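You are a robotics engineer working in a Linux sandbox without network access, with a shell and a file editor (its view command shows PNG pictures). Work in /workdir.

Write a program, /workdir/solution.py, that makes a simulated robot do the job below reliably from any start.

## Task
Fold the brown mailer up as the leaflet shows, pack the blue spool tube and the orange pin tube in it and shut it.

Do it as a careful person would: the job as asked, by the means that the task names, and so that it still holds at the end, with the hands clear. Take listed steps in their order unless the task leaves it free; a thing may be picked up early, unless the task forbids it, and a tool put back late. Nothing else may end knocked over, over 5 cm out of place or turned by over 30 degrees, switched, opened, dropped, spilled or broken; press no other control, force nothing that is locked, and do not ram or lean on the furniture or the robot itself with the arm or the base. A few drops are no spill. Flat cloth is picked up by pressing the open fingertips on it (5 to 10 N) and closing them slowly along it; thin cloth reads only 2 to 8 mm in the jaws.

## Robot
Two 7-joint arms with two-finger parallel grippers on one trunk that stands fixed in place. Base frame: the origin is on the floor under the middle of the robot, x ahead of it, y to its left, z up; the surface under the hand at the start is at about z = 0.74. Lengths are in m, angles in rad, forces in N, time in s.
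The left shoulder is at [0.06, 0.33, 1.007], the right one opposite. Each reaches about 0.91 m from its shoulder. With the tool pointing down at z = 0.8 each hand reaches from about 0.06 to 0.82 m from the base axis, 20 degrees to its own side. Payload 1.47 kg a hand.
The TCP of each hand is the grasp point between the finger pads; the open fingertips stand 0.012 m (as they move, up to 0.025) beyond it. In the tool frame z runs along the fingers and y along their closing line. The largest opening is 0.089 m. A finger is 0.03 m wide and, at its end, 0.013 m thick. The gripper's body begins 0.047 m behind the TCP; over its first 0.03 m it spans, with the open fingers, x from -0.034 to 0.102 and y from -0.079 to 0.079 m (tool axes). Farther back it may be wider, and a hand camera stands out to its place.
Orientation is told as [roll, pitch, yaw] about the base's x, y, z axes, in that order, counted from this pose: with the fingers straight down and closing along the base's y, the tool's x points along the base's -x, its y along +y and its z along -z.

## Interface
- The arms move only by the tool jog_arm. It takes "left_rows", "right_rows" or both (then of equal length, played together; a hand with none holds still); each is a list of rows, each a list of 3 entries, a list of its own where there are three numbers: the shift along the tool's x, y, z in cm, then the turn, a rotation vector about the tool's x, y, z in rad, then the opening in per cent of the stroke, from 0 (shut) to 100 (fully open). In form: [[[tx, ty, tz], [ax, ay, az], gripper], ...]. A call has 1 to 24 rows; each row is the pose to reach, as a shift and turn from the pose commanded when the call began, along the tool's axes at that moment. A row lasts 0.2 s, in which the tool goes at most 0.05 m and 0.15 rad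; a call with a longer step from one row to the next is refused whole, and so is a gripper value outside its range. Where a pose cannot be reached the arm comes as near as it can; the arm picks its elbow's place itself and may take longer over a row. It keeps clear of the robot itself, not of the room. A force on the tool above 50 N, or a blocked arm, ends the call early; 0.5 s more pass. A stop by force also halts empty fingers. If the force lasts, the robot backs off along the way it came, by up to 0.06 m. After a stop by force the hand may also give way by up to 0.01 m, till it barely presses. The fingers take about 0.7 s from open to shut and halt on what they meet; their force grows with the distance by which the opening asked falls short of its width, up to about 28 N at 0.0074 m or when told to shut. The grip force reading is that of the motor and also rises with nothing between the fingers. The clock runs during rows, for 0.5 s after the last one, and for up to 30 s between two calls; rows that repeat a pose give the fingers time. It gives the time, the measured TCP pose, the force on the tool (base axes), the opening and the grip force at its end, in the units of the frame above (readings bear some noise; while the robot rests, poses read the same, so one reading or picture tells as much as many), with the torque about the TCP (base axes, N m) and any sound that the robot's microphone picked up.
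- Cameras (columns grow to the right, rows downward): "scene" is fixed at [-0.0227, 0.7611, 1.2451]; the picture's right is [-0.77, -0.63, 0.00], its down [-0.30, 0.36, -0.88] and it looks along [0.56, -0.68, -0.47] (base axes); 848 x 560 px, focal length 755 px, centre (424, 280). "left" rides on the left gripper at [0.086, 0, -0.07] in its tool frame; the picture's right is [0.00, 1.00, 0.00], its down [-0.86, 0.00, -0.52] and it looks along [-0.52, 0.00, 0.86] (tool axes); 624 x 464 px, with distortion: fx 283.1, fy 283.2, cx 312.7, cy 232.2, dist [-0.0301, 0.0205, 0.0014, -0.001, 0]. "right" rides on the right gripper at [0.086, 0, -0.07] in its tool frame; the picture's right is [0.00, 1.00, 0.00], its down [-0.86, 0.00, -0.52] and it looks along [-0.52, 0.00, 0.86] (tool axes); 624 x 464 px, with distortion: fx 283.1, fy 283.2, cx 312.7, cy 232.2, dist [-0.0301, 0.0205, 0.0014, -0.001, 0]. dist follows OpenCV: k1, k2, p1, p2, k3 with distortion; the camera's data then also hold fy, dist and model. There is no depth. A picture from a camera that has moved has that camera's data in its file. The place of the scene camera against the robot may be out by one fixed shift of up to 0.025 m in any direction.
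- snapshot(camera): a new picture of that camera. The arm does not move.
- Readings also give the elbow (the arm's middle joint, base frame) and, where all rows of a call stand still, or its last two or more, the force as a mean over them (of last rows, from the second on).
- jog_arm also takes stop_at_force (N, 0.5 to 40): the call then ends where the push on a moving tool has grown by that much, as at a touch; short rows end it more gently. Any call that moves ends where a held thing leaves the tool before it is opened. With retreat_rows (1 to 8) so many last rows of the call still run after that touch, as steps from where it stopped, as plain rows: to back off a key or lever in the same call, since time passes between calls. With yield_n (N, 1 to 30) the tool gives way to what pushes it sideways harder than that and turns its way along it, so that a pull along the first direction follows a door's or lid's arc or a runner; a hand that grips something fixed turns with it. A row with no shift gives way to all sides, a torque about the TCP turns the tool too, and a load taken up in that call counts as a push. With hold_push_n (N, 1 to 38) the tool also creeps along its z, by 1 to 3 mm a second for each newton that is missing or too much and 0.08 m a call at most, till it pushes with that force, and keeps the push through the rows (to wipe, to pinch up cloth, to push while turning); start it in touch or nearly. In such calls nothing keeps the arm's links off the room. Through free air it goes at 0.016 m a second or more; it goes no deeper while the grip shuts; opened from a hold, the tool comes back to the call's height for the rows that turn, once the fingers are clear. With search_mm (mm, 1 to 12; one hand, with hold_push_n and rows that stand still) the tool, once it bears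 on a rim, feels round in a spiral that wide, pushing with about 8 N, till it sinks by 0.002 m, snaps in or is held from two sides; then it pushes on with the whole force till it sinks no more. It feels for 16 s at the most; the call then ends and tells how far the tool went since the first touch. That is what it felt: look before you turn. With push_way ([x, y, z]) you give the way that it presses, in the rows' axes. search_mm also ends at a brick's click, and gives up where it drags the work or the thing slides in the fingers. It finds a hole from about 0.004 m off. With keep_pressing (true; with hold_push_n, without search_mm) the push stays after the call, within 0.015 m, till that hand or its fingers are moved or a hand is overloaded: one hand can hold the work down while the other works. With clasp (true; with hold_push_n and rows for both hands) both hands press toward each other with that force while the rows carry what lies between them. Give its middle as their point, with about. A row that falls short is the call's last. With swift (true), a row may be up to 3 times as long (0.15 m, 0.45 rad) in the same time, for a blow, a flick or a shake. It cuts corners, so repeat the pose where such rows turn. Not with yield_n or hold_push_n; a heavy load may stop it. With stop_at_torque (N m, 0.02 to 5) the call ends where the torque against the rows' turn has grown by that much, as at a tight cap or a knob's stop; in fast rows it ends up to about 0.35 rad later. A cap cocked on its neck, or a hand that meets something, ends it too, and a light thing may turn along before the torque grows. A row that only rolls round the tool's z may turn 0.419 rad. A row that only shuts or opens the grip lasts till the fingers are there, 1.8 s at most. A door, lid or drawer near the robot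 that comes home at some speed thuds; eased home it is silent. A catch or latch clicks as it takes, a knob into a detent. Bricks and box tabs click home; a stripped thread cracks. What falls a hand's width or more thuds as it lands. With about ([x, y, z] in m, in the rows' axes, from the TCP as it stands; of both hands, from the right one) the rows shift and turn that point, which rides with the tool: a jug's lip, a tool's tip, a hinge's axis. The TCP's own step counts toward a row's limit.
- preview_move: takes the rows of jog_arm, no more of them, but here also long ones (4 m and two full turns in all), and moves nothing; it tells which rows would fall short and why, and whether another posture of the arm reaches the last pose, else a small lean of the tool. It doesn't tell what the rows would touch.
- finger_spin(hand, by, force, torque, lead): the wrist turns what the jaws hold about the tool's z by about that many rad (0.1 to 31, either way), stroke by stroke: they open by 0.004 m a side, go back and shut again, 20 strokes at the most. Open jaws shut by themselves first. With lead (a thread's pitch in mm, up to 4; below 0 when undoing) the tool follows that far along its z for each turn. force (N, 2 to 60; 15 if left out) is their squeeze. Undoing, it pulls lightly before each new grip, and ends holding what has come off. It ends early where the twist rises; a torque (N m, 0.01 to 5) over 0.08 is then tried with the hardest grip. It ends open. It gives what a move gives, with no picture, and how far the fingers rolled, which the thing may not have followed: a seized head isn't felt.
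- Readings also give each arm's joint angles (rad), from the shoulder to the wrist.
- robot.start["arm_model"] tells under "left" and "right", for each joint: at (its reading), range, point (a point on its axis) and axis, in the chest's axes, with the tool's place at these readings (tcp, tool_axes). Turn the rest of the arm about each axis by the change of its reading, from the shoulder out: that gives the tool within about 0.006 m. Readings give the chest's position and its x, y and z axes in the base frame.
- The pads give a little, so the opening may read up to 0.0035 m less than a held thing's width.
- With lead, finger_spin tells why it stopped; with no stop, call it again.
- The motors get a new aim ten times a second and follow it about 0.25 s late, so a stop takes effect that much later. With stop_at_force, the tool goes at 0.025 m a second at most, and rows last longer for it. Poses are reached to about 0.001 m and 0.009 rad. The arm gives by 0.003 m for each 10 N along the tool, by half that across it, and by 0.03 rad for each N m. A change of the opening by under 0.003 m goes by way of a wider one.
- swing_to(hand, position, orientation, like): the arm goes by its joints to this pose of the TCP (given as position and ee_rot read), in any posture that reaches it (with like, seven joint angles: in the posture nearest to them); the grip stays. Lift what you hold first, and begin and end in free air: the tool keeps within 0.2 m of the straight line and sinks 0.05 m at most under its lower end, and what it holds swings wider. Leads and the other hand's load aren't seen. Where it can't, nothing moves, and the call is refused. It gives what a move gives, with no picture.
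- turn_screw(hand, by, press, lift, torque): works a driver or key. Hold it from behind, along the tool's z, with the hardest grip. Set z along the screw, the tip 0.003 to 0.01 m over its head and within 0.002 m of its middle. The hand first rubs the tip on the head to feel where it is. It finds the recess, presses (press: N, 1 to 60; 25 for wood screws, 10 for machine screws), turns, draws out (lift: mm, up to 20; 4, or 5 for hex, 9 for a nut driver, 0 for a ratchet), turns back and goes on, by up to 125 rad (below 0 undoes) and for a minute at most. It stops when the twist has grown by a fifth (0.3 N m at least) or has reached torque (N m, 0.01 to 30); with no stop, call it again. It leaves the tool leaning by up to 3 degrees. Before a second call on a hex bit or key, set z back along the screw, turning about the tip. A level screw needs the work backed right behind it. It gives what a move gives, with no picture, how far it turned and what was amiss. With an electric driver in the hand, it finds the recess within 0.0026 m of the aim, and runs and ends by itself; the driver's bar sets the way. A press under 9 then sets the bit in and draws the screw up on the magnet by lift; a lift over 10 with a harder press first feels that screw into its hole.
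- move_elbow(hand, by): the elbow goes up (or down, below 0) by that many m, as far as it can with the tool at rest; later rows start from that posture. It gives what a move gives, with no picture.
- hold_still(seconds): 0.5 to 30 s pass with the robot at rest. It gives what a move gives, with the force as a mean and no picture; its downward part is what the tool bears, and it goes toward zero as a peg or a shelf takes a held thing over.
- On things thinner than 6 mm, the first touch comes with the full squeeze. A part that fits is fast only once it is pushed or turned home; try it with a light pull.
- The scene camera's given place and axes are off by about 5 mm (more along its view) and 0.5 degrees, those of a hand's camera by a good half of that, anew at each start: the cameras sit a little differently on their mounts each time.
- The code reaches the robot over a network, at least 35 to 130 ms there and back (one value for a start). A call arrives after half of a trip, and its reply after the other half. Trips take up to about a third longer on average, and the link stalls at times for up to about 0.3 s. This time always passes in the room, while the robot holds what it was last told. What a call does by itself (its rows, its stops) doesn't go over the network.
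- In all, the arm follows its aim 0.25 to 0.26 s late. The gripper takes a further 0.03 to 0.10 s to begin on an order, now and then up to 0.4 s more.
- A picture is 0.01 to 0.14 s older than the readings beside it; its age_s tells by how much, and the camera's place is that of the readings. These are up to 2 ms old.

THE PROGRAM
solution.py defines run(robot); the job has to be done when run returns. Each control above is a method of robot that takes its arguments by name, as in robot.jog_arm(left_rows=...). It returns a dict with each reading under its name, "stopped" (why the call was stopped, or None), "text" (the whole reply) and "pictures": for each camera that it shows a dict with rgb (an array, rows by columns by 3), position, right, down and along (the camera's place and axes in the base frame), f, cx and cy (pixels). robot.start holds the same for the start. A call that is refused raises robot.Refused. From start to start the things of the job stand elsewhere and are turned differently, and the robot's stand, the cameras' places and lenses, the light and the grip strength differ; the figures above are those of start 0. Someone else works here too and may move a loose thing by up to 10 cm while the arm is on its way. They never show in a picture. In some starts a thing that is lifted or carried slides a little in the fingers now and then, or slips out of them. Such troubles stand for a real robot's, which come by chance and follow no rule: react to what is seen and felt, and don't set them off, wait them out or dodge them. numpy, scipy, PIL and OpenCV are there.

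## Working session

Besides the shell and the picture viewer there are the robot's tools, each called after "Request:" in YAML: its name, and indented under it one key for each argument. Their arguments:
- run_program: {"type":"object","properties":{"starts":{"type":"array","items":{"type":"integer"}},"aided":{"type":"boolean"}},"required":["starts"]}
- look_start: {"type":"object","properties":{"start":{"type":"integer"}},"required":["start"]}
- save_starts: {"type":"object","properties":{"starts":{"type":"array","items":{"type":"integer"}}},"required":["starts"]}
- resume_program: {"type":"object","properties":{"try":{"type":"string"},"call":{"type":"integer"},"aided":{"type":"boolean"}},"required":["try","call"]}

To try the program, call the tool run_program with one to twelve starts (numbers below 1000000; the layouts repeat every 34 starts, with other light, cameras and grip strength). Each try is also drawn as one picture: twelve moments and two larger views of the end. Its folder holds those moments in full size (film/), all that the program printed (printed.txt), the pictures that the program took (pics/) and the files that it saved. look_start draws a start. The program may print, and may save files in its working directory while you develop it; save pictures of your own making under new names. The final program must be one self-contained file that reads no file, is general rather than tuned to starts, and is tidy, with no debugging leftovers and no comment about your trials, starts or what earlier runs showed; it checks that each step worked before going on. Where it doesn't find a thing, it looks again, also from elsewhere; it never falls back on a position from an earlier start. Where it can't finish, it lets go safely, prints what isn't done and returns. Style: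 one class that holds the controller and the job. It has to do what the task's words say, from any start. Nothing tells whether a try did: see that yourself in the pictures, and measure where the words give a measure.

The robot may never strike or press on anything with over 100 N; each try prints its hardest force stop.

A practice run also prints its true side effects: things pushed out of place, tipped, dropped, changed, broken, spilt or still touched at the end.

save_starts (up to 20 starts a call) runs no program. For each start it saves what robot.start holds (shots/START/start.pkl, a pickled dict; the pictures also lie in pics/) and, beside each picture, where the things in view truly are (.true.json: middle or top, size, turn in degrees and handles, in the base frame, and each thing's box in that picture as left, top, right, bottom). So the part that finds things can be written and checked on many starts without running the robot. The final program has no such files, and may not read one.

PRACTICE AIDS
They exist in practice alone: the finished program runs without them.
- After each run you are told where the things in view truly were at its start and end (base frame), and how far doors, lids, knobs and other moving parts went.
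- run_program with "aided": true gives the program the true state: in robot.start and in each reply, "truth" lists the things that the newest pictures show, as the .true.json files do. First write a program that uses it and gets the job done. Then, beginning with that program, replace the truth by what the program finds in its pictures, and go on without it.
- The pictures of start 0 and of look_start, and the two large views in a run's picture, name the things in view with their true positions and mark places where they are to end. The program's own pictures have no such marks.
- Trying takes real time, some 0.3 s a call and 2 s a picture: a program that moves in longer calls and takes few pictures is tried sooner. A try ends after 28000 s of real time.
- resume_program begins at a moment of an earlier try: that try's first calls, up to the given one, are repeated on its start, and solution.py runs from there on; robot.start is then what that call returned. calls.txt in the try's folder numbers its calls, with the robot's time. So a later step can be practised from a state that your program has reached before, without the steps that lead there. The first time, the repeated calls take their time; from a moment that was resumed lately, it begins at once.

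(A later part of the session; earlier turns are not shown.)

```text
start 107: the program ran to its end; ended at 895 s after 545 calls; force stops 0; side effects: none; picture: runs/055_start107/film.png
truly, at the start (base frame, m): brown mailer middle [0.593, 0.072, 0.741], turned -49.0 degrees; blue spool tube middle [0.541, 0.472, 0.753], turned 179.0 degrees; brown mailer inside top [0.596, 0.074, 0.743], turned -49.0 degrees; orange pin tube middle [0.418, -0.264, 0.753], turned -50.0 degrees; brown mailer front wall middle [0.533, 0.018, 0.741], turned to 0.0 degrees (shut 90.0, open 0.0); brown mailer right front ear middle [0.605, -0.061, 0.741], turned to -0.0 degrees (shut 90.0, open 0.0); brown mailer left inner wall middle [0.473, 0.209, 0.741], turned to 0.0 degrees (shut 90.0, open 0.0); brown mailer left wall top middle [0.494, 0.185, 0.741], turned to 0.0 degrees (shut 90.0, open 0.0); brown mailer left outer wall middle [0.515, 0.16, 0.741], turned to -0.0 degrees (shut 90.0, open 0.0); brown mailer left front ear middle [0.463, 0.1, 0.741], turned to -0.0 degrees (shut 90.0, open 0.0); brown mailer left back ear middle [0.582, 0.205, 0.741], turned to 0.0 degrees (shut 90.0, open 0.0); brown mailer right outer wall middle [0.671, -0.017, 0.741], turned to -0.0 degrees (shut 90.0, open 0.0); brown mailer right wall top middle [0.693, -0.041, 0.741], turned to 0.0 degrees (shut 90.0, open 0.0); brown mailer right inner wall middle [0.714, -0.065, 0.741], turned to 0.0 degrees (shut 90.0, open 0.0); brown mailer left lid wing middle [0.649, 0.252, 0.741], turned to 0.0 degrees (shut 90.0, open 0.0); brown mailer back wall middle [0.654, 0.125, 0.741], turned to 0.0 degrees (shut 90.0, open 0.0)
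truly, at the end (base frame, m): brown mailer middle [0.494, 0.013, 0.741], turned -83.0 degrees; brown mailer left wall top middle [0.483, 0.097, 0.8], turned to 92.2 degrees (shut 90.0, open 0.0); brown mailer right wall top middle [0.505, -0.072, 0.8], turned to 92.0 degrees (shut 90.0, open 0.0); brown mailer right lid wing middle [0.505, -0.063, 0.777], turned to 92.2 degrees (shut 90.0, open 0.0); brown mailer left outer wall middle [0.482, 0.1, 0.771], turned to 89.5 degrees (shut 90.0, open 0.0); brown mailer right outer wall middle [0.505, -0.075, 0.771], turned to 89.5 degrees (shut 90.0, open 0.0); brown mailer left inner wall middle [0.483, 0.093, 0.771], turned to 87.1 degrees (shut 90.0, open 0.0); brown mailer right inner wall middle [0.504, -0.068, 0.771], turned to 87.3 degrees (shut 90.0, open 0.0); brown mailer lid middle [0.494, 0.013, 0.798], turned to 91.3 degrees (shut 90.0, open 0.0); brown mailer front wall middle [0.442, 0.006, 0.771], turned to 89.1 degrees (shut 90.0, open 0.0); brown mailer back wall middle [0.544, 0.019, 0.771], turned to 91.3 degrees (shut 90.0, open 0.0)
truly, parts that move: brown mailer front wall turns from 90 (shut) to 0 (open) degrees: 0 at the start, -0.1 to 136.9 on the way, 89.1 at the end; brown mailer right front ear turns from 90 (shut) to 0 (open) degrees: -0 at the start, -4.7 to 155.7 on the way, 89.4 at the end; brown mailer left inner wall turns from 90 (shut) to 0 (open) degrees: 0 at the start, 0 to 109.6 on the way, 87.1 at the end; brown mailer left wall top turns from 90 (shut) to 0 (open) degrees: 0 at the start, 0 to 99.1 on the way, 92.2 at the end; brown mailer left outer wall turns from 90 (shut) to 0 (open) degrees: -0 at the start, -0.1 to 90.4 on the way, 89.5 at the end; brown mailer left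 front ear turns from 90 (shut) to 0 (open) degrees: -0 at the start, -4.7 to 158 on the way, 89.4 at the end; brown mailer left back ear turns from 90 (shut) to 0 (open) degrees: 0 at the start, -38.3 to 152.3 on the way, 89.5 at the end; brown mailer right outer wall turns from 90 (shut) to 0 (open) degrees: -0 at the start, -0 to 90.4 on the way, 89.5 at the end
The mailer is folded, packed and shut.

start 108: the program ran to its end; ended at 1143 s after 608 calls; force stops 0; side effects: none; picture: runs/055_start108/film.png
truly, at the start (base frame, m): brown mailer middle [0.608, 0.113, 0.741], turned -74.0 degrees; blue spool tube middle [0.631, 0.32, 0.753], turned 94.0 degrees; brown mailer inside top [0.612, 0.114, 0.743], turned -74.0 degrees; orange pin tube middle [0.758, -0.181, 0.753], turned -105.0 degrees; brown mailer right front ear middle [0.561, -0.012, 0.741], turned to -0.0 degrees (shut 90.0, open 0.0); brown mailer right inner wall middle [0.659, -0.063, 0.741], turned to -0.0 degrees (shut 90.0, open 0.0); brown mailer right wall top middle [0.65, -0.032, 0.741], turned to -0.0 degrees (shut 90.0, open 0.0); brown mailer front wall middle [0.531, 0.091, 0.741], turned to 0.0 degrees (shut 90.0, open 0.0); brown mailer right outer wall middle [0.641, 0.0, 0.741], turned to -0.0 degrees (shut 90.0, open 0.0); brown mailer left front ear middle [0.502, 0.195, 0.741], turned to -0.0 degrees (shut 90.0, open 0.0); brown mailer left inner wall middle [0.558, 0.289, 0.741], turned to -0.0 degrees (shut 90.0, open 0.0); brown mailer left wall top middle [0.567, 0.258, 0.741], turned to -0.0 degrees (shut 90.0, open 0.0); brown mailer right back ear middle [0.714, 0.032, 0.741], turned to 0.0 degrees (shut 90.0, open 0.0); brown mailer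 left outer wall middle [0.576, 0.227, 0.741], turned to -0.0 degrees (shut 90.0, open 0.0); brown mailer back wall middle [0.686, 0.136, 0.741], turned to -0.0 degrees (shut 90.0, open 0.0); brown mailer left back ear middle [0.655, 0.238, 0.741], turned to 0.0 degrees (shut 90.0, open 0.0)
truly, at the end (base frame, m): brown mailer middle [0.548, 0.021, 0.741], turned -90.0 degrees; brown mailer right wall top middle [0.549, -0.064, 0.8], turned to 88.9 degrees (shut 90.0, open 0.0); brown mailer left wall top middle [0.548, 0.106, 0.8], turned to 90.7 degrees (shut 90.0, open 0.0); brown mailer right lid wing middle [0.55, -0.055, 0.777], turned to 92.3 degrees (shut 90.0, open 0.0); brown mailer right outer wall middle [0.549, -0.067, 0.771], turned to 89.5 degrees (shut 90.0, open 0.0); brown mailer left outer wall middle [0.548, 0.11, 0.771], turned to 89.5 degrees (shut 90.0, open 0.0); brown mailer right inner wall middle [0.549, -0.06, 0.772], turned to 90.4 degrees (shut 90.0, open 0.0); brown mailer left inner wall middle [0.548, 0.103, 0.772], turned to 88.6 degrees (shut 90.0, open 0.0); brown mailer lid middle [0.549, 0.021, 0.798], turned to 91.4 degrees (shut 90.0, open 0.0); brown mailer back wall middle [0.599, 0.021, 0.771], turned to 91.3 degrees (shut 90.0, open 0.0); brown mailer front wall middle [0.496, 0.021, 0.771], turned to 89.1 degrees (shut 90.0, open 0.0)
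truly, parts that move: brown mailer right front ear turns from 90 (shut) to 0 (open) degrees: -0 at the start, -5.8 to 161.2 on the way, 89.6 at the end; brown mailer right inner wall turns from 90 (shut) to 0 (open) degrees: -0 at the start, -0 to 110 on the way, 90.4 at the end; brown mailer right wall top turns from 90 (shut) to 0 (open) degrees: -0 at the start, -0.3 to 99.1 on the way, 88.9 at the end; brown mailer front wall turns from 90 (shut) to 0 (open) degrees: 0 at the start, 0 to 137.6 on the way, 89.1 at the end; brown mailer right outer wall turns from 90 (shut) to 0 (open) degrees: -0 at the start, -0 to 90.5 on the way, 89.5 at the end; brown mailer left front ear turns from 90 (shut) to 0 (open) degrees: -0 at the start, -5.8 to 159.4 on the way, 89.4 at the end; brown mailer left inner wall turns from 90 (shut) to 0 (open) degrees: -0 at the start, -0 to 109.5 on the way, 88.6 at the end; brown mailer left wall top turns from 90 (shut) to 0 (open) degrees: -0 at the start, -0 to 99.1 on the way, 90.7 at the end
The mailer is folded, packed and shut.

start 110: the program ran to its end; ended at 877 s after 474 calls; force stops 0; side effects: none; picture: runs/055_start110/film.png
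truly, at the start (base frame, m): brown mailer middle [0.561, -0.095, 0.741], turned 25.0 degrees; blue spool tube middle [0.448, 0.246, 0.753], turned -50.0 degrees; brown mailer inside top [0.559, -0.091, 0.743], turned 25.0 degrees; orange pin tube middle [0.449, -0.422, 0.753], turned 174.0 degrees; brown mailer tuck flap middle [0.462, 0.12, 0.741], turned to -0.0 degrees (shut 90.0, open 0.0); brown mailer left front ear middle [0.497, -0.212, 0.741], turned to -0.0 degrees (shut 90.0, open 0.0); brown mailer lid middle [0.494, 0.051, 0.741], turned to -0.0 degrees (shut 90.0, open 0.0); brown mailer left inner wall middle [0.395, -0.171, 0.741], turned to -0.0 degrees (shut 90.0, open 0.0); brown mailer left wall top middle [0.424, -0.158, 0.741], turned to -0.0 degrees (shut 90.0, open 0.0); brown mailer right lid wing middle [0.583, 0.093, 0.741], turned to 0.0 degrees (shut 90.0, open 0.0); brown mailer left outer wall middle [0.454, -0.144, 0.741], turned to -0.0 degrees (shut 90.0, open 0.0); brown mailer left lid wing middle [0.404, 0.01, 0.741], turned to 0.0 degrees (shut 90.0, open 0.0); brown mailer back wall middle [0.527, -0.021, 0.741], turned to -0.0 degrees (shut 90.0, open 0.0); brown mailer right back ear middle [0.625, 0.023, 0.741], turned to 0.0 degrees (shut 90.0, open 0.0); brown mailer front wall middle [0.595, -0.168, 0.741], turned to 0.0 degrees (shut 90.0, open 0.0); brown mailer left back ear middle [0.43, -0.067, 0.741], turned to 0.0 degrees (shut 90.0, open 0.0)
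truly, at the end (base frame, m): brown mailer middle [0.487, 0.015, 0.741], turned -87.0 degrees; brown mailer right wall top middle [0.492, -0.07, 0.8], turned to 93.1 degrees (shut 90.0, open 0.0); brown mailer left wall top middle [0.482, 0.1, 0.8], turned to 92.5 degrees (shut 90.0, open 0.0); brown mailer right lid wing middle [0.492, -0.061, 0.777], turned to 92.0 degrees (shut 90.0, open 0.0); brown mailer right outer wall middle [0.492, -0.073, 0.771], turned to 89.6 degrees (shut 90.0, open 0.0); brown mailer left outer wall middle [0.481, 0.103, 0.771], turned to 89.5 degrees (shut 90.0, open 0.0); brown mailer right inner wall middle [0.492, -0.066, 0.771], turned to 86.2 degrees (shut 90.0, open 0.0); brown mailer left inner wall middle [0.482, 0.096, 0.771], turned to 86.8 degrees (shut 90.0, open 0.0); brown mailer lid middle [0.487, 0.015, 0.798], turned to 91.4 degrees (shut 90.0, open 0.0); brown mailer back wall middle [0.537, 0.018, 0.771], turned to 91.3 degrees (shut 90.0, open 0.0); brown mailer front wall middle [0.435, 0.012, 0.771], turned to 89.1 degrees (shut 90.0, open 0.0); leaflet middle [0.883, -0.086, 0.873], turned -81.0 degrees
truly, parts that move: brown mailer tuck flap turns from 90 (shut) to 0 (open) degrees: -0 at the start, -0 to 119.8 on the way, 88.2 at the end; brown mailer left front ear turns from 90 (shut) to 0 (open) degrees: -0 at the start, -4.1 to 160.7 on the way, 89.4 at the end; brown mailer lid turns from 90 (shut) to 0 (open) degrees: -0 at the start, -0.7 to 91.4 on the way, 91.4 at the end; brown mailer left inner wall turns from 90 (shut) to 0 (open) degrees: -0 at the start, -0 to 108.3 on the way, 86.8 at the end; brown mailer left wall top turns from 90 (shut) to 0 (open) degrees: -0 at the start, -0 to 98.7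 on the way, 92.5 at the end; brown mailer right lid wing turns from 90 (shut) to 0 (open) degrees: 0 at the start, -3.4 to 157.8 on the way, 92 at the end; brown mailer left outer wall turns from 90 (shut) to 0 (open) degrees: -0 at the start, -0.1 to 90.4 on the way, 89.5 at the end; brown mailer left lid wing turns from 90 (shut) to 0 (open) degrees: 0 at the start, 0 to 154.1 on the way, 90 at the end
The mailer is folded, packed and shut.

start 111: the program ran to its end; ended at 971 s after 515 calls; force stops 0; side effects: none; picture: runs/055_start111/film.png
truly, at the start (base frame, m): brown mailer middle [0.602, -0.084, 0.741], turned -53.0 degrees; blue spool tube middle [0.602, 0.279, 0.753], turned 77.0 degrees; brown mailer inside top [0.605, -0.082, 0.743], turned -53.0 degrees; orange pin tube middle [0.768, -0.426, 0.753], turned 138.0 degrees; brown mailer left inner wall middle [0.491, 0.061, 0.741], turned to -0.0 degrees (shut 90.0, open 0.0); brown mailer left wall top middle [0.511, 0.036, 0.741], turned to -0.0 degrees (shut 90.0, open 0.0); brown mailer left outer wall middle [0.53, 0.01, 0.741], turned to -0.0 degrees (shut 90.0, open 0.0); brown mailer left front ear middle [0.473, -0.047, 0.741], turned to -0.0 degrees (shut 90.0, open 0.0); brown mailer left back ear middle [0.6, 0.049, 0.741], turned to 0.0 degrees (shut 90.0, open 0.0); brown mailer left lid wing middle [0.67, 0.091, 0.741], turned to 0.0 degrees (shut 90.0, open 0.0); brown mailer front wall middle [0.537, -0.133, 0.741], turned to 0.0 degrees (shut 90.0, open 0.0); brown mailer back wall middle [0.666, -0.036, 0.741], turned to -0.0 degrees (shut 90.0, open 0.0); brown mailer lid middle [0.73, 0.012, 0.741], turned to -0.0 degrees (shut 90.0, open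 0.0); brown mailer tuck flap middle [0.79, 0.058, 0.741], turned to -0.0 degrees (shut 90.0, open 0.0); brown mailer right front ear middle [0.603, -0.218, 0.741], turned to -0.0 degrees (shut 90.0, open 0.0); brown mailer right outer wall middle [0.673, -0.179, 0.741], turned to -0.0 degrees (shut 90.0, open 0.0)
truly, at the end (base frame, m): brown mailer middle [0.545, 0.023, 0.741], turned -87.0 degrees; brown mailer right wall top middle [0.55, -0.062, 0.8], turned to 93.0 degrees (shut 90.0, open 0.0); brown mailer left wall top middle [0.541, 0.109, 0.8], turned to 90.1 degrees (shut 90.0, open 0.0); brown mailer right lid wing middle [0.55, -0.053, 0.777], turned to 91.3 degrees (shut 90.0, open 0.0); brown mailer right outer wall middle [0.55, -0.065, 0.771], turned to 89.5 degrees (shut 90.0, open 0.0); brown mailer left lid wing middle [0.542, 0.1, 0.777], turned to 91.9 degrees (shut 90.0, open 0.0); brown mailer right inner wall middle [0.549, -0.058, 0.771], turned to 86.2 degrees (shut 90.0, open 0.0); brown mailer left outer wall middle [0.54, 0.112, 0.771], turned to 89.5 degrees (shut 90.0, open 0.0); brown mailer left inner wall middle [0.541, 0.105, 0.772], turned to 89.2 degrees (shut 90.0, open 0.0); brown mailer lid middle [0.545, 0.023, 0.798], turned to 91.4 degrees (shut 90.0, open 0.0); brown mailer back wall middle [0.596, 0.026, 0.771], turned to 91.3 degrees (shut 90.0, open 0.0); brown mailer front wall middle [0.493, 0.021, 0.771], turned to 89.1 degrees (shut 90.0, open 0.0)
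truly, parts that move: brown mailer left inner wall turns from 90 (shut) to 0 (open) degrees: -0 at the start, -0 to 108.9 on the way, 89.2 at the end; brown mailer left wall top turns from 90 (shut) to 0 (open) degrees: -0 at the start, -0 to 99.1 on the way, 90.1 at the end; brown mailer left outer wall turns from 90 (shut) to 0 (open) degrees: -0 at the start, -0.1 to 90.4 on the way, 89.5 at the end; brown mailer left front ear turns from 90 (shut) to 0 (open) degrees: -0 at the start, -6.9 to 157.9 on the way, 89.4 at the end; brown mailer left back ear turns from 90 (shut) to 0 (open) degrees: 0 at the start, -30.8 to 150.6 on the way, 89.5 at the end; brown mailer left lid wing turns from 90 (shut) to 0 (open) degrees: 0 at the start, 0 to 158.6 on the way, 91.9 at the end; brown mailer front wall turns from 90 (shut) to 0 (open) degrees: 0 at the start, 0 to 138.2 on the way, 89.1 at the end; brown mailer back wall turns from 90 (shut) to 0 (open) degrees: -0 at the start, -0 to 149 on the way, 91.3 at the end
The mailer is folded, packed and shut.

start 112: the program ran to its end; ended at 853 s after 449 calls; force stops 0; side effects: none; picture: runs/055_start112/film.png
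truly, at the start (base frame, m): brown mailer middle [0.656, 0.181, 0.741], turned 157.0 degrees; blue spool tube middle [0.611, 0.512, 0.753], turned 26.0 degrees; brown mailer inside top [0.654, 0.177, 0.743], turned 157.0 degrees; orange pin tube middle [0.542, -0.298, 0.753], turned -39.0 degrees; brown mailer tuck flap middle [0.564, -0.037, 0.741], turned to -0.0 degrees (shut 90.0, open 0.0); brown mailer right lid wing middle [0.503, 0.071, 0.741], turned to 0.0 degrees (shut 90.0, open 0.0); brown mailer right inner wall middle [0.487, 0.252, 0.741], turned to -0.0 degrees (shut 90.0, open 0.0); brown mailer right wall top middle [0.517, 0.239, 0.741], turned to -0.0 degrees (shut 90.0, open 0.0); brown mailer lid middle [0.594, 0.033, 0.741], turned to -0.0 degrees (shut 90.0, open 0.0); brown mailer right outer wall middle [0.547, 0.227, 0.741], turned to -0.0 degrees (shut 90.0, open 0.0); brown mailer right front ear middle [0.587, 0.296, 0.741], turned to -0.0 degrees (shut 90.0, open 0.0); brown mailer right back ear middle [0.526, 0.149, 0.741], turned to 0.0 degrees (shut 90.0, open 0.0); brown mailer left lid wing middle [0.684, -0.005, 0.741], turned to 0.0 degrees (shut 90.0, open 0.0); brown mailer back wall middle [0.624, 0.106, 0.741], turned to -0.0 degrees (shut 90.0, open 0.0); brown mailer front wall middle [0.687, 0.256, 0.741], turned to 0.0 degrees (shut 90.0, open 0.0); brown mailer left back ear middle [0.724, 0.066, 0.741], turned to 0.0 degrees (shut 90.0, open 0.0)
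truly, at the end (base frame, m): brown mailer middle [0.55, 0.02, 0.741], turned -90.0 degrees; brown mailer right wall top middle [0.55, -0.065, 0.8], turned to 93.2 degrees (shut 90.0, open 0.0); brown mailer left wall top middle [0.549, 0.106, 0.8], turned to 93.1 degrees (shut 90.0, open 0.0); brown mailer right lid wing middle [0.551, -0.056, 0.777], turned to 91.1 degrees (shut 90.0, open 0.0); brown mailer right outer wall middle [0.55, -0.068, 0.771], turned to 89.5 degrees (shut 90.0, open 0.0); brown mailer left outer wall middle [0.549, 0.109, 0.771], turned to 89.5 degrees (shut 90.0, open 0.0); brown mailer right inner wall middle [0.55, -0.061, 0.771], turned to 86.1 degrees (shut 90.0, open 0.0); brown mailer left inner wall middle [0.549, 0.102, 0.771], turned to 86.2 degrees (shut 90.0, open 0.0); brown mailer lid middle [0.55, 0.02, 0.798], turned to 91.4 degrees (shut 90.0, open 0.0); brown mailer back wall middle [0.6, 0.021, 0.771], turned to 91.3 degrees (shut 90.0, open 0.0); brown mailer front wall middle [0.498, 0.02, 0.771], turned to 89.1 degrees (shut 90.0, open 0.0)
truly, parts that move: brown mailer tuck flap turns from 90 (shut) to 0 (open) degrees: -0 at the start, -0 to 116.4 on the way, 88.2 at the end; brown mailer right lid wing turns from 90 (shut) to 0 (open) degrees: 0 at the start, 0 to 156.7 on the way, 91.1 at the end; brown mailer right inner wall turns from 90 (shut) to 0 (open) degrees: -0 at the start, -0 to 108.6 on the way, 86.1 at the end; brown mailer right wall top turns from 90 (shut) to 0 (open) degrees: -0 at the start, -0.4 to 98.7 on the way, 93.2 at the end; brown mailer lid turns from 90 (shut) to 0 (open) degrees: -0 at the start, -3.6 to 91.4 on the way, 91.4 at the end; brown mailer right outer wall turns from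 90 (shut) to 0 (open) degrees: -0 at the start, -0.2 to 90.4 on the way, 89.5 at the end; brown mailer right front ear turns from 90 (shut) to 0 (open) degrees: -0 at the start, -5.3 to 157.3 on the way, 89.4 at the end; brown mailer right back ear turns from 90 (shut) to 0 (open) degrees: 0 at the start, -33.6 to 160.5 on the way, 89.7 at the end
The mailer is folded, packed and shut.

start 113: the program ran to its end; ended at 898 s after 462 calls; force stops 0; side effects: none; picture: runs/055_start113/film.png
truly, at the start (base frame, m): brown mailer middle [0.57, -0.183, 0.741], turned -107.0 degrees; blue spool tube middle [0.511, 0.041, 0.753], turned 95.0 degrees; brown mailer inside top [0.574, -0.184, 0.743], turned -107.0 degrees; orange pin tube middle [0.619, -0.406, 0.753], turned 29.0 degrees; brown mailer right front ear middle [0.462, -0.262, 0.741], turned to -0.0 degrees (shut 90.0, open 0.0); brown mailer right inner wall middle [0.516, -0.357, 0.741], turned to -0.0 degrees (shut 90.0, open 0.0); brown mailer right wall top middle [0.526, -0.327, 0.741], turned to -0.0 degrees (shut 90.0, open 0.0); brown mailer right outer wall middle [0.535, -0.295, 0.741], turned to -0.0 degrees (shut 90.0, open 0.0); brown mailer left front ear middle [0.526, -0.056, 0.741], turned to -0.0 degrees (shut 90.0, open 0.0); brown mailer front wall middle [0.493, -0.159, 0.741], turned to 0.0 degrees (shut 90.0, open 0.0); brown mailer left wall top middle [0.615, -0.038, 0.741], turned to -0.0 degrees (shut 90.0, open 0.0); brown mailer left inner wall middle [0.624, -0.008, 0.741], turned to -0.0 degrees (shut 90.0, open 0.0); brown mailer left outer wall middle [0.605, -0.07, 0.741], turned to -0.0 degrees (shut 90.0, open 0.0); brown mailer right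 back ear middle [0.614, -0.309, 0.741], turned to 0.0 degrees (shut 90.0, open 0.0); brown mailer left back ear middle [0.678, -0.103, 0.741], turned to 0.0 degrees (shut 90.0, open 0.0); brown mailer back wall middle [0.648, -0.207, 0.741], turned to -0.0 degrees (shut 90.0, open 0.0)
truly, at the end (base frame, m): brown mailer middle [0.499, 0.022, 0.741], turned -90.0 degrees; brown mailer right wall top middle [0.499, -0.063, 0.8], turned to 92.4 degrees (shut 90.0, open 0.0); brown mailer left wall top middle [0.499, 0.107, 0.8], turned to 91.2 degrees (shut 90.0, open 0.0); brown mailer right lid wing middle [0.5, -0.054, 0.777], turned to 92.1 degrees (shut 90.0, open 0.0); brown mailer right outer wall middle [0.499, -0.067, 0.771], turned to 89.5 degrees (shut 90.0, open 0.0); brown mailer left lid wing middle [0.5, 0.098, 0.777], turned to 91.6 degrees (shut 90.0, open 0.0); brown mailer left outer wall middle [0.499, 0.11, 0.771], turned to 89.5 degrees (shut 90.0, open 0.0); brown mailer right inner wall middle [0.499, -0.059, 0.771], turned to 86.9 degrees (shut 90.0, open 0.0); brown mailer left inner wall middle [0.499, 0.103, 0.772], turned to 88.1 degrees (shut 90.0, open 0.0); brown mailer lid middle [0.499, 0.022, 0.798], turned to 91.4 degrees (shut 90.0, open 0.0); brown mailer back wall middle [0.55, 0.022, 0.771], turned to 91.3 degrees (shut 90.0, open 0.0); brown mailer front wall middle [0.447, 0.022, 0.771], turned to 89.1 degrees (shut 90.0, open 0.0)
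truly, parts that move: brown mailer right front ear turns from 90 (shut) to 0 (open) degrees: -0 at the start, -6 to 157.6 on the way, 89.5 at the end; brown mailer right inner wall turns from 90 (shut) to 0 (open) degrees: -0 at the start, -0 to 108.9 on the way, 86.9 at the end; brown mailer right wall top turns from 90 (shut) to 0 (open) degrees: -0 at the start, -0.3 to 99.1 on the way, 92.4 at the end; brown mailer right outer wall turns from 90 (shut) to 0 (open) degrees: -0 at the start, -0.1 to 90.4 on the way, 89.5 at the end; brown mailer left front ear turns from 90 (shut) to 0 (open) degrees: -0 at the start, -6 to 157.2 on the way, 89.4 at the end; brown mailer front wall turns from 90 (shut) to 0 (open) degrees: 0 at the start, 0 to 137.7 on the way, 89.1 at the end; brown mailer left wall top turns from 90 (shut) to 0 (open) degrees: -0 at the start, -0.2 to 97.9 on the way, 91.2 at the end; brown mailer left inner wall turns from 90 (shut) to 0 (open) degrees: -0 at the start, -0 to 108.8 on the way, 88.1 at the end
The mailer is folded, packed and shut.

start 114: the program ran to its end; ended at 809 s after 438 calls; force stops 0; side effects: none; picture: runs/055_start114/film.png
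truly, at the start (base frame, m): brown mailer middle [0.595, -0.025, 0.741], turned -135.0 degrees; blue spool tube middle [0.417, 0.175, 0.753], turned 112.0 degrees; brown mailer inside top [0.598, -0.028, 0.743], turned -135.0 degrees; orange pin tube middle [0.519, -0.293, 0.753], turned -111.0 degrees; brown mailer right inner wall middle [0.465, -0.154, 0.741], turned to -0.0 degrees (shut 90.0, open 0.0); brown mailer right back ear middle [0.575, -0.157, 0.741], turned to 0.0 degrees (shut 90.0, open 0.0); brown mailer right wall top middle [0.488, -0.131, 0.741], turned to -0.0 degrees (shut 90.0, open 0.0); brown mailer right lid wing middle [0.638, -0.208, 0.741], turned to 0.0 degrees (shut 90.0, open 0.0); brown mailer right outer wall middle [0.511, -0.108, 0.741], turned to -0.0 degrees (shut 90.0, open 0.0); brown mailer right front ear middle [0.463, -0.044, 0.741], turned to -0.0 degrees (shut 90.0, open 0.0); brown mailer front wall middle [0.538, 0.032, 0.741], turned to 0.0 degrees (shut 90.0, open 0.0); brown mailer back wall middle [0.652, -0.083, 0.741], turned to -0.0 degrees (shut 90.0, open 0.0); brown mailer lid middle [0.708, -0.139, 0.741], turned to -0.0 degrees (shut 90.0, open 0.0); brown mailer left front ear middle [0.615, 0.107, 0.741], turned to -0.0 degrees (shut 90.0, open 0.0); brown mailer tuck flap middle [0.761, -0.193, 0.741], turned to -0.0 degrees (shut 90.0, open 0.0); brown mailer left outer wall middle [0.679, 0.058, 0.741], turned to -0.0 degrees (shut 90.0, open 0.0)
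truly, at the end (base frame, m): brown mailer middle [0.492, 0.021, 0.741], turned -90.0 degrees; brown mailer right wall top middle [0.493, -0.064, 0.8], turned to 92.3 degrees (shut 90.0, open 0.0); brown mailer left wall top middle [0.492, 0.106, 0.8], turned to 93.0 degrees (shut 90.0, open 0.0); brown mailer right lid wing middle [0.494, -0.055, 0.777], turned to 93.1 degrees (shut 90.0, open 0.0); brown mailer right outer wall middle [0.493, -0.067, 0.771], turned to 89.5 degrees (shut 90.0, open 0.0); brown mailer left lid wing middle [0.493, 0.097, 0.777], turned to 92.1 degrees (shut 90.0, open 0.0); brown mailer left outer wall middle [0.492, 0.11, 0.771], turned to 89.5 degrees (shut 90.0, open 0.0); brown mailer right inner wall middle [0.493, -0.06, 0.771], turned to 87.0 degrees (shut 90.0, open 0.0); brown mailer left inner wall middle [0.492, 0.102, 0.771], turned to 86.3 degrees (shut 90.0, open 0.0); brown mailer lid middle [0.492, 0.021, 0.798], turned to 91.4 degrees (shut 90.0, open 0.0); brown mailer back wall middle [0.543, 0.021, 0.771], turned to 91.3 degrees (shut 90.0, open 0.0); brown mailer front wall middle [0.44, 0.021, 0.771], turned to 88.8 degrees (shut 90.0, open 0.0); brown mailer tuck flap middle [0.443, 0.021, 0.77], turned to 88.2 degrees (shut 90.0, open 0.0)
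truly, parts that move: brown mailer right inner wall turns from 90 (shut) to 0 (open) degrees: -0 at the start, -0 to 108.5 on the way, 87 at the end; brown mailer right back ear turns from 90 (shut) to 0 (open) degrees: 0 at the start, -30.4 to 159.6 on the way, 89.4 at the end; brown mailer right wall top turns from 90 (shut) to 0 (open) degrees: -0 at the start, -0.3 to 99.1 on the way, 92.3 at the end; brown mailer right lid wing turns from 90 (shut) to 0 (open) degrees: 0 at the start, 0 to 159.3 on the way, 93.1 at the end; brown mailer right outer wall turns from 90 (shut) to 0 (open) degrees: -0 at the start, -0.1 to 90.4 on the way, 89.5 at the end; brown mailer right front ear turns from 90 (shut) to 0 (open) degrees: -0 at the start, -6.8 to 159.3 on the way, 89.4 at the end; brown mailer front wall turns from 90 (shut) to 0 (open) degrees: 0 at the start, -0.1 to 138.1 on the way, 88.8 at the end; brown mailer back wall turns from 90 (shut) to 0 (open) degrees: -0 at the start, -0 to 148.9 on the way, 91.3 at the end
The mailer is folded, packed and shut.

start 117: the program ran to its end; ended at 889 s after 490 calls; force stops 0; side effects: none; picture: runs/055_start117/film.png
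truly, at the start (base frame, m): brown mailer middle [0.458, 0.203, 0.741], turned -125.0 degrees; blue spool tube middle [0.544, 0.433, 0.753], turned -149.0 degrees; brown mailer inside top [0.461, 0.2, 0.743], turned -125.0 degrees; orange pin tube middle [0.483, -0.143, 0.753], turned -25.0 degrees; brown mailer right lid wing middle [0.534, 0.03, 0.741], turned to 0.0 degrees (shut 90.0, open 0.0); brown mailer right back ear middle [0.462, 0.069, 0.741], turned to 0.0 degrees (shut 90.0, open 0.0); brown mailer left front ear middle [0.454, 0.336, 0.741], turned to -0.0 degrees (shut 90.0, open 0.0); brown mailer lid middle [0.59, 0.111, 0.741], turned to -0.0 degrees (shut 90.0, open 0.0); brown mailer back wall middle [0.524, 0.156, 0.741], turned to -0.0 degrees (shut 90.0, open 0.0); brown mailer right outer wall middle [0.39, 0.106, 0.741], turned to -0.0 degrees (shut 90.0, open 0.0); brown mailer right wall top middle [0.372, 0.079, 0.741], turned to -0.0 degrees (shut 90.0, open 0.0); brown mailer tuck flap middle [0.652, 0.068, 0.741], turned to -0.0 degrees (shut 90.0, open 0.0); brown mailer right inner wall middle [0.354, 0.052, 0.741], turned to -0.0 degrees (shut 90.0, open 0.0); brown mailer left wall top middle [0.544, 0.327, 0.741], turned to -0.0 degrees (shut 90.0, open 0.0); brown mailer left inner wall middle [0.562, 0.353, 0.741], turned to -0.0 degrees (shut 90.0, open 0.0); brown mailer left outer wall middle [0.525, 0.3, 0.741], turned to -0.0 degrees (shut 90.0, open 0.0)
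truly, at the end (base frame, m): brown mailer middle [0.523, 0.162, 0.741], turned -95.0 degrees; blue spool tube middle [0.512, 0.141, 0.756], turned 87.0 degrees; brown mailer inside top [0.527, 0.162, 0.743], turned -95.0 degrees; orange pin tube middle [0.486, 0.154, 0.756], turned -95.0 degrees; brown mailer tuck flap middle [0.614, 0.154, 0.921], turned to -10.9 degrees (shut 90.0, open 0.0); brown mailer left lid wing middle [0.578, 0.234, 0.854], turned to 91.5 degrees (shut 90.0, open 0.0); brown mailer lid middle [0.592, 0.156, 0.849], turned to -7.0 degrees (shut 90.0, open 0.0); brown mailer right lid wing middle [0.565, 0.082, 0.854], turned to 91.8 degrees (shut 90.0, open 0.0); brown mailer left wall top middle [0.53, 0.247, 0.8], turned to 91.4 degrees (shut 90.0, open 0.0); brown mailer left inner wall middle [0.53, 0.243, 0.772], turned to 87.9 degrees (shut 90.0, open 0.0); brown mailer right wall top middle [0.516, 0.077, 0.8], turned to 91.4 degrees (shut 90.0, open 0.0); brown mailer left outer wall middle [0.531, 0.25, 0.771], turned to 89.5 degrees (shut 90.0, open 0.0); brown mailer left front ear middle [0.501, 0.249, 0.77], turned to 89.4 degrees (shut 90.0, open 0.0); brown mailer left back ear middle [0.562, 0.244, 0.772], turned to 89.4 degrees (shut 90.0, open 0.0); brown mailer front wall middle [0.472, 0.166, 0.771], turned to 89.5 degrees (shut 90.0, open 0.0); brown mailer back wall middle [0.578, 0.157, 0.771], turned to 83.9 degrees (shut 90.0, open 0.0)
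truly, parts that move: brown mailer right lid wing turns from 90 (shut) to 0 (open) degrees: 0 at the start, -0.1 to 158.5 on the way, 91.8 at the end; brown mailer right back ear turns from 90 (shut) to 0 (open) degrees: 0 at the start, -34.6 to 162.1 on the way, 89.4 at the end; brown mailer left front ear turns from 90 (shut) to 0 (open) degrees: -0 at the start, -5.6 to 155.7 on the way, 89.4 at the end; brown mailer lid turns from 90 (shut) to 0 (open) degrees: -0 at the start, -35.8 to 101.5 on the way, -7 at the end; brown mailer back wall turns from 90 (shut) to 0 (open) degrees: -0 at the start, -0 to 149.9 on the way, 83.9 at the end; brown mailer right outer wall turns from 90 (shut) to 0 (open) degrees: -0 at the start, -0 to 90.4 on the way, 89.5 at the end; brown mailer right wall top turns from 90 (shut) to 0 (open) degrees: -0 at the start, -0.4 to 99.1 on the way, 91.4 at the end; brown mailer tuck flap turns from 90 (shut) to 0 (open) degrees: -0 at the start, -65.3 to 105.7 on the way, -10.9 at the end
Stopped: the mailer is not to be seen. Not done: shut the lid.

start 118: the program ran to its end; ended at 777 s after 432 calls; force stops 0; side effects: none; picture: runs/055_start118/film.png
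truly, at the start (base frame, m): brown mailer middle [0.547, 0.0, 0.741], turned -35.0 degrees; blue spool tube middle [0.531, 0.357, 0.753], turned 9.0 degrees; brown mailer inside top [0.549, 0.004, 0.743], turned -35.0 degrees; orange pin tube middle [0.361, -0.089, 0.753], turned -127.0 degrees; brown mailer left front ear middle [0.414, -0.004, 0.741], turned to -0.0 degrees (shut 90.0, open 0.0); brown mailer front wall middle [0.501, -0.066, 0.741], turned to 0.0 degrees (shut 90.0, open 0.0); brown mailer left inner wall middle [0.397, 0.104, 0.741], turned to -0.0 degrees (shut 90.0, open 0.0); brown mailer left back ear middle [0.504, 0.127, 0.741], turned to 0.0 degrees (shut 90.0, open 0.0); brown mailer left wall top middle [0.423, 0.086, 0.741], turned to -0.0 degrees (shut 90.0, open 0.0); brown mailer left outer wall middle [0.45, 0.067, 0.741], turned to -0.0 degrees (shut 90.0, open 0.0); brown mailer left lid wing middle [0.557, 0.189, 0.741], turned to 0.0 degrees (shut 90.0, open 0.0); brown mailer right front ear middle [0.59, -0.126, 0.741], turned to -0.0 degrees (shut 90.0, open 0.0); brown mailer back wall middle [0.593, 0.067, 0.741], turned to -0.0 degrees (shut 90.0, open 0.0); brown mailer lid middle [0.638, 0.132, 0.741], turned to -0.0 degrees (shut 90.0, open 0.0); brown mailer right outer wall middle [0.644, -0.067, 0.741], turned to -0.0 degrees (shut 90.0, open 0.0); brown mailer tuck flap middle [0.681, 0.195, 0.741], turned to -0.0 degrees (shut 90.0, open 0.0)
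truly, at the end (base frame, m): brown mailer middle [0.493, 0.022, 0.741], turned -84.0 degrees; brown mailer right wall top middle [0.502, -0.062, 0.8], turned to 93.1 degrees (shut 90.0, open 0.0); brown mailer left wall top middle [0.485, 0.107, 0.8], turned to 92.6 degrees (shut 90.0, open 0.0); brown mailer right lid wing middle [0.502, -0.054, 0.777], turned to 90.1 degrees (shut 90.0, open 0.0); brown mailer right outer wall middle [0.502, -0.066, 0.771], turned to 89.5 degrees (shut 90.0, open 0.0); brown mailer left outer wall middle [0.484, 0.111, 0.771], turned to 89.5 degrees (shut 90.0, open 0.0); brown mailer right inner wall middle [0.501, -0.058, 0.771], turned to 86.2 degrees (shut 90.0, open 0.0); brown mailer left inner wall middle [0.485, 0.103, 0.771], turned to 86.7 degrees (shut 90.0, open 0.0); brown mailer lid middle [0.493, 0.023, 0.798], turned to 91.4 degrees (shut 90.0, open 0.0); brown mailer front wall middle [0.442, 0.017, 0.771], turned to 89.0 degrees (shut 90.0, open 0.0); brown mailer back wall middle [0.544, 0.028, 0.771], turned to 91.3 degrees (shut 90.0, open 0.0)
truly, parts that move: brown mailer left front ear turns from 90 (shut) to 0 (open) degrees: -0 at the start, -4.8 to 159.7 on the way, 89.4 at the end; brown mailer front wall turns from 90 (shut) to 0 (open) degrees: 0 at the start, 0 to 137.1 on the way, 89 at the end; brown mailer left inner wall turns from 90 (shut) to 0 (open) degrees: -0 at the start, -0 to 109.5 on the way, 86.7 at the end; brown mailer left back ear turns from 90 (shut) to 0 (open) degrees: 0 at the start, -34.6 to 150.3 on the way, 89.5 at the end; brown mailer left wall top turns from 90 (shut) to 0 (open) degrees: -0 at the start, -0 to 98.1 on the way, 92.6 at the end; brown mailer left outer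 wall turns from 90 (shut) to 0 (open) degrees: -0 at the start, -0 to 90.4 on the way, 89.5 at the end; brown mailer left lid wing turns from 90 (shut) to 0 (open) degrees: 0 at the start, 0 to 157.2 on the way, 91.2 at the end; brown mailer right front ear turns from 90 (shut) to 0 (open) degrees: -0 at the start, -4.8 to 159.1 on the way, 89.5 at the end
The mailer is folded, packed and shut.
```

```bash
cd /workdir; for s in 104 105 106 107 108 110 111 112 113 114 117 118; do echo "## $s"; sed -f f.sed runs/055_start$s/log.txt | awk '/== 5/,/== 7/' | grep -E "INJECT|lrslr|SETBACK [^i]|PACK|REFUS" | sed 's/  tube //; s/ lrslr//; s/\.[0-9]//g; s/-0\b/0/g; s/ tilt90/T/; s/  INJECT/INJ/' | cut -c1-60 | tr '\n' ';'; echo; done
```

```text
## 104
INJ blue x=-48;blue 524 (-64 490 4 -3 36) err(0 0 0 -33 36) tilt33;blue 557 (-54 490 1 -5 1) err(0 0 0 -8 0) ;blue 603 (-31 511 2 0 0) err(1 0 0 -3 0) ;INJ oran x=-49;blue 636 (-31 511 2 0 0) err(0 0 0 -3 0) ;oran 636 (1 473 19 0 0) err(1 0 0 -3 0) ;blue 686 (-30 514 184 -6 -1) err(1 0 0 -8 0) ;oran 686 (-37 479 13 0 0) err(1 0 -1 -3 0) ;
## 105
INJ blue x=-69;blue 585 (-31 570 150 0 0) err(0 0 0 -3 0) ;blue 632 (-10 579 158 0 0) err(0 1 0 -3 0) ;INJ oran x=-67;blue 671 (-10 581 156 0 0) err(-1 3 -2 -3 0) ;oran 671 (235 572 168 0 0) err(1 2 1 0 0) ;blue 712 (-10 581 156 0 0) err(-1 2 -2 -3 0) ;oran 712 (-18 530 -8 0 0) err(0 0 -1 -3 0) ;
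## 106
INJ blue x=-68;blue 557 (-34 480 197 0 0) err(-1 0 0 -3 0) ;blue 606 (-21 513 17 0 0) err(0 2 2 -3 0) ;INJ oran x=-37;blue 639 (-21 513 198 0 0) err(0 2 2 -3 0) ;oran 639 (14 460 4 0 0) err(0 0 0 -3 0) ;blue 688 (-21 513 18 0 0) err(0 2 2 -3 0) ;oran 688 (-28 466 185 0 0) err(0 0 0 -3 0) ;
## 107
INJ blue x=-88;blue 528 (-161 470 3 0 0) err(1 0 0 0 0) ;  SETBACK the tube slipped out;blue 560 (-162 471 179 0 0) err(0 0 0 0 0) ;  SETBACK the box is in the way;blue 578 (-162 471 179 0 0) err(0 1 0 0 0) ;  SETBACK the box is in the way;blue 596 (-162 471 -1 0 0) err(0 0 0 0 0) ;  SETBACK the box is in the way;blue 615 (-162 471 -1 0 0) err(0 1 0 0 0) ;  SETBACK the box is in the way;blue 633 (-162 471 179 0 0) err(0 1 0 0 0) ;  SETBACK the box is in the way;blue 652 (-162 471 -1 0 0) err(0 1 0 0 0) ;  SETBACK the box is in the way;blue 668 (-162 471 -1 0 0) err(0 1 0 0 0) ;blue 701 (-2 506 182 0 0) err(0 0 0 -3 0) ;INJ oran x=-50;blue 734 (-2 508 4 0 0) err(0 1 0 -3 0) ;oran 734 (25 469 186 0 0) err(0 1 0 -3 0) ;
## 108
  SETBACK stopped (left hand): LEFT;blue 550 (-299 686 2 0 0) err(-2 -2 1 0 0) tilt180;INJ blue x=-89;blue 583 (-106 539 181 56 -4) err(-1 0 0 -5 -4) tilt178;blue 619 (-21 548 179 0 0) err(0 0 0 -3 0) tilt180;INJ oran x=-67;blue 653 (-23 553 5 0 0) err(-1 0 0 -3 0) tilt180;oran 653 (37 527 51 2 91) err(0 -1 -4 -29 91)T;blue 690 (-25 556 190 -27 -35) err(-2 0 1 -29 -34) tilt180;oran 690 (27 538 109 -1 -35) err(-1 0 0 -24 -35) tilt95;blue 742 (-34 589 176 0 0) err(-1 5 -3 -3 0) tilt180;oran 742 (-30 538 125 0 -28) err(-1 -1 2 -17 -28) tilt101;blue 789 (-35 587 -3 0 0) err(-2 2 -3 -3 0) tilt180;oran 789 (-28 538 -54 -1 28) err(-1 -1 2 -17 28) tilt93;blue 834 (-35 587 177 0 0) err(-2 3 -3 -3 0) tilt180;oran 834 (-27 537 128 0 -27) err(-1 -1 1 -17 -27) tilt92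;blue 884 (-34 585 -2 0 0) err(-1 1 -2 -3 0) tilt180;oran 884 (-26 526 -25 0 0) err(-2 0 1 -3 0)T;blue 929 (-27 586 0 0 0) err(4 1 0 -3 0) tilt180;oran 929 (-22 522 161 0 0) err(-1 0 0 -3 0)T;blue 979 (-27 587 2 0 0) err(5 2 2 -3 0) tilt180;oran 979 (-21 531 162 0 0) err(0 0 0 -3 0)T;
## 110
INJ blue x=-48;blue 552 (-32 477 1 0 0) err(0 0 0 -3 0) ;blue 601 (-17 501 7 0 0) err(0 0 0 -3 0) ;INJ oran x=-85;blue 633 (-17 501 187 0 0) err(0 0 0 -3 0) ;oran 633 (17 462 4 1 89) err(0 -1 2 -30 89)T;blue 668 (-16 501 187 0 0) err(0 0 0 -3 0) ;oran 668 (-49 460 2 0 0) err(0 0 -1 -3 0) tilt180;blue 714 (-17 501 7 0 0) err(0 0 0 -3 0) ;oran 714 (-10 461 183 0 0) err(0 0 0 -3 0) tilt180;
## 111
INJ blue x=-47;blue 545 (-39 540 167 0 0) err(-1 0 0 -3 0) ;blue 588 (-22 567 -6 0 0) err(-1 1 0 -3 0) ;INJ oran x=-82;blue 622 (-25 586 193 0 0) err(0 8 8 -3 0) ;oran 622 (6 535 48 0 -20) err(0 0 -1 -16 -19) tilt21;blue 675 (-27 582 179 0 0) err(-2 3 -4 -3 0) ;oran 675 (-32 530 211 0 0) err(-1 1 -1 -3 0) ;blue 721 (-24 582 6 0 0) err(0 3 2 -3 0) ;oran 721 (-23 522 204 0 0) err(0 1 0 -3 0) ;blue 767 (-26 583 2 0 0) err(-1 5 -1 -3 0) ;oran 767 (-21 521 194 0 0) err(0 2 -6 -3 0) ;blue 812 (-25 583 2 0 0) err(-1 4 -1 -3 0) ;oran 812 (-23 527 201 0 0) err(0 0 0 -3 0) ;
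## 112
INJ blue x=-72;blue 554 (-62 537 155 0 0) err(0 0 0 -3 0) ;blue 606 (-43 558 171 0 0) err(0 -1 0 -3 0) ;INJ oran x=-43;blue 639 (-40 559 -9 -8 1) err(0 0 0 -10 1) ;oran 639 (-10 513 1 0 0) err(0 1 0 -3 0) ;blue 685 (-41 559 -9 -5 0) err(0 0 0 -8 0) ;oran 685 (-47 526 1 0 0) err(0 0 0 -3 0) ;
## 113
INJ blue x=-88;blue 564 (-107 480 183 56 -4) err(0 0 0 -5 -3) tilt1;blue 600 (-16 488 7 0 0) err(0 0 0 -3 0) ;blue 648 (-18 508 178 0 0) err(0 0 0 -3 0) ;INJ oran x=-38;blue 682 (-18 507 178 0 0) err(0 0 0 -3 0) ;oran 682 (17 469 3 0 0) err(0 1 0 -3 0) ;blue 734 (-18 508 178 0 0) err(0 0 0 -3 0) ;oran 734 (-27 474 3 0 0) err(0 1 0 -3 0) ;
## 114
INJ blue x=-75;blue 562 (-35 483 3 0 0) err(-1 0 0 -3 0) ;blue 609 (-46 503 -2 0 0) err(0 0 0 -3 0) ;INJ oran x=-82;blue 642 (-46 503 178 0 0) err(0 0 0 -3 0) ;oran 642 (-61 460 1 0 0) err(0 0 0 -3 0) tilt180;
## 117
INJ blue x=-64;blue 560 (-32 485 187 0 0) err(0 0 0 -3 0) ;blue 604 (-21 514 12 0 0) err(0 3 5 -3 0) ;INJ oran x=-70;blue 636 (-23 519 19 0 0) err(-1 8 11 -3 0) ;oran 636 (3 485 -14 0 -83) err(-5 1 12 -30 -82)T;blue 670 (-22 514 12 0 0) err(0 3 4 -3 0) ;oran 670 (-14 449 178 0 0) err(0 0 1 -3 0)T;blue 714 (-21 515 11 0 0) err(0 4 3 -3 0) ;oran 714 (-30 473 -2 -5 -23) err(-1 2 0 -8 -22)T;
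## 118
INJ blue x=-58;blue 545 (-43 479 184 -5 -1) err(-1 0 0 -7 -1) ;blue 589 (-21 507 10 0 0) err(-1 0 0 -3 0) ;INJ oran x=-84;blue 620 (-21 506 10 0 0) err(-1 0 0 -3 0) ;oran 620 (-33 465 2 0 0) err(-1 0 -1 -3 0) tilt180;
```

```bash
cd /workdir; sed -f f.sed runs/055_start117/log.txt | awk '/== 7/,0' | cut -c1-170; grep -c SETBACK runs/055*/log.txt | tr '\n' ' '; grep -h -B1 SETBACK runs/055*/log.txt | grep -v -E "inject|INJECT|^--" | sed -f f.sed | cut -c1-130
```

```text
== 7 fold the right wing t=714 real=1259
> hold_front r 714
  track 732 (-24.4 491.0 -2.4) err(-0.4 1.0 -0.4) sh0.97 lt=94 li=92/86
> fold_wing r 732
  track 752 (-24.0 491.2 -2.5) err(0.0 1.2 0.5) sh0.97 lt=94 li=92/86
  track 761 (-24.0 491.4 -2.5) err(-0.0 1.4 0.5) sh0.99 lt=94 li=91/86 rw=93
== 8 fold the left wing and the flap t=761 real=1350
> hold_front l 761
  track 768 (-25.3 491.4 -2.6) err(-1.3 1.4 0.4) sh0.98 lt=94 li=92/86 rw=93
> crease_flap l 768
  track 790 (-25.2 493.1 -2.7) err(-0.2 1.1 0.3) sh0.80 tuck=56? lt=93 li=92/86 rw=93
> fold_wing l 790
  track 812 (-24.9 492.8 -2.6) err(0.1 0.8 0.4) sh0.98 tuck=47? lt=93 li=93/86 rw=93
  track 821 (-25.2 493.0 -2.5) err(-0.2 1.0 0.5) sh0.99 tuck=46 lw=88/92 lt=93 li=93/86 rw=93
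== 9 shut the lid t=821 real=1490
> tuck_in l 821
   844 1617 lF(-7 1 25) g61.2 rF(1 -2 16) g40.8 
   856 P1599 lF(0 -1 2) g52.2 rF(1 1 2) g39.9 row 1 (left hand): LEFT
   859 1621 lF(-2 -1 4) g26.3 rF(-1 -0 1) g40.3 row 3 (right hand): LEFT
  TRACK FAILED
  track 865 (-25.2 493.0 -2.5) err(115.8 -23.0 0.5) tilt49 sh0.05 bw=90/84 lid=-1/-36 tuck=46/-7 lw=88/92 lt=93 li=93/87 rw=93
  TRACK FAILED
  track 875 (-25.2 493.0 -2.5) err(119.8 -31.0 -0.5) tilt51 sh0.01 bw=90/84 lid=-1/-36 tuck=46/-9 lw=88/92 lt=93 li=93/87 rw=93
PRINT Stopped: the mailer is not to be seen. Not done: shut the lid.
== end t=888 real=1624
runs/055_start104/log.txt:2 runs/055_start105/log.txt:3 runs/055_start106/log.txt:2 runs/055_start107/log.txt:9 runs/055_start108/log.txt:3 runs/055_start110/log.txt:2 runs/055_start111/log.txt:2 runs/055_start112/log.txt:2 runs/055_start113/log.txt:2 runs/055_start114/log.txt:2 runs/055_start117/log.txt:3 runs/055_start118/log.txt:2    65 pick:1092 lF(-0 0 1) g50.2 rF(-0 0 0) g54.9 row 1 (right hand): the force on the tool changed by as much as was asked; the c
  SETBACK row 1 (right hand): the force on the tool changed by as much as was asked; the commanded pose now lies on the row's line
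   655 lay_in:1143 lF(-2 0 1) g0.1 rF(-3 0 1) g73.7 row 2 (right hand): LEFT
  track 542 (-7.5 491.2 2.3) err(0.5 2.2 0.3) sh0.88 lo=85/90 lt=94
  SETBACK the tube slipped out
  tube blue 566 l (-159 472 -0 0 0) err(3.5 1.6 1.0 -0.0 0.0) 
  SETBACK the box is in the way
  tube blue 584 l (-158 472 -0 0 0) err(3.5 1.8 1.0 -0.0 0.0) 
  SETBACK the box is in the way
  tube blue 602 l (-157 474 3 0 0) err(4.9 3.8 3.5 -0.0 0.0) 
  SETBACK the box is in the way
  tube blue 621 l (-158 472 0 0 0) err(3.7 1.8 1.1 -0.0 0.0) 
  SETBACK the box is in the way
  tube blue 639 l (-159 472 -0 0 0) err(3.2 1.6 0.9 -0.0 0.0) 
  SETBACK the box is in the way
  tube blue 656 l (-155 471 178 0 0) err(6.8 1.5 -0.9 -0.0 0.0) 
  SETBACK the box is in the way
   537 lay_in:1142 lF(0 0 -0) g18.3 rF(0 0 -1) g0.1 stopped (left hand): LEFT
  SETBACK stopped (left hand): LEFT
   670 lay_in:1143 lF(0 0 0) g0.0 rF(0 0 0) g88.8  heard: thud
   53 pick:1092 lF(-0 1 -0) g50.0 rF(-0 -1 1) g55.2 row 1 (right hand): the force on the tool changed by as much as was asked; the
  SETBACK row 1 (right hand): the force on the tool changed by as much as was asked; the commanded pose now lies on the row's line
```

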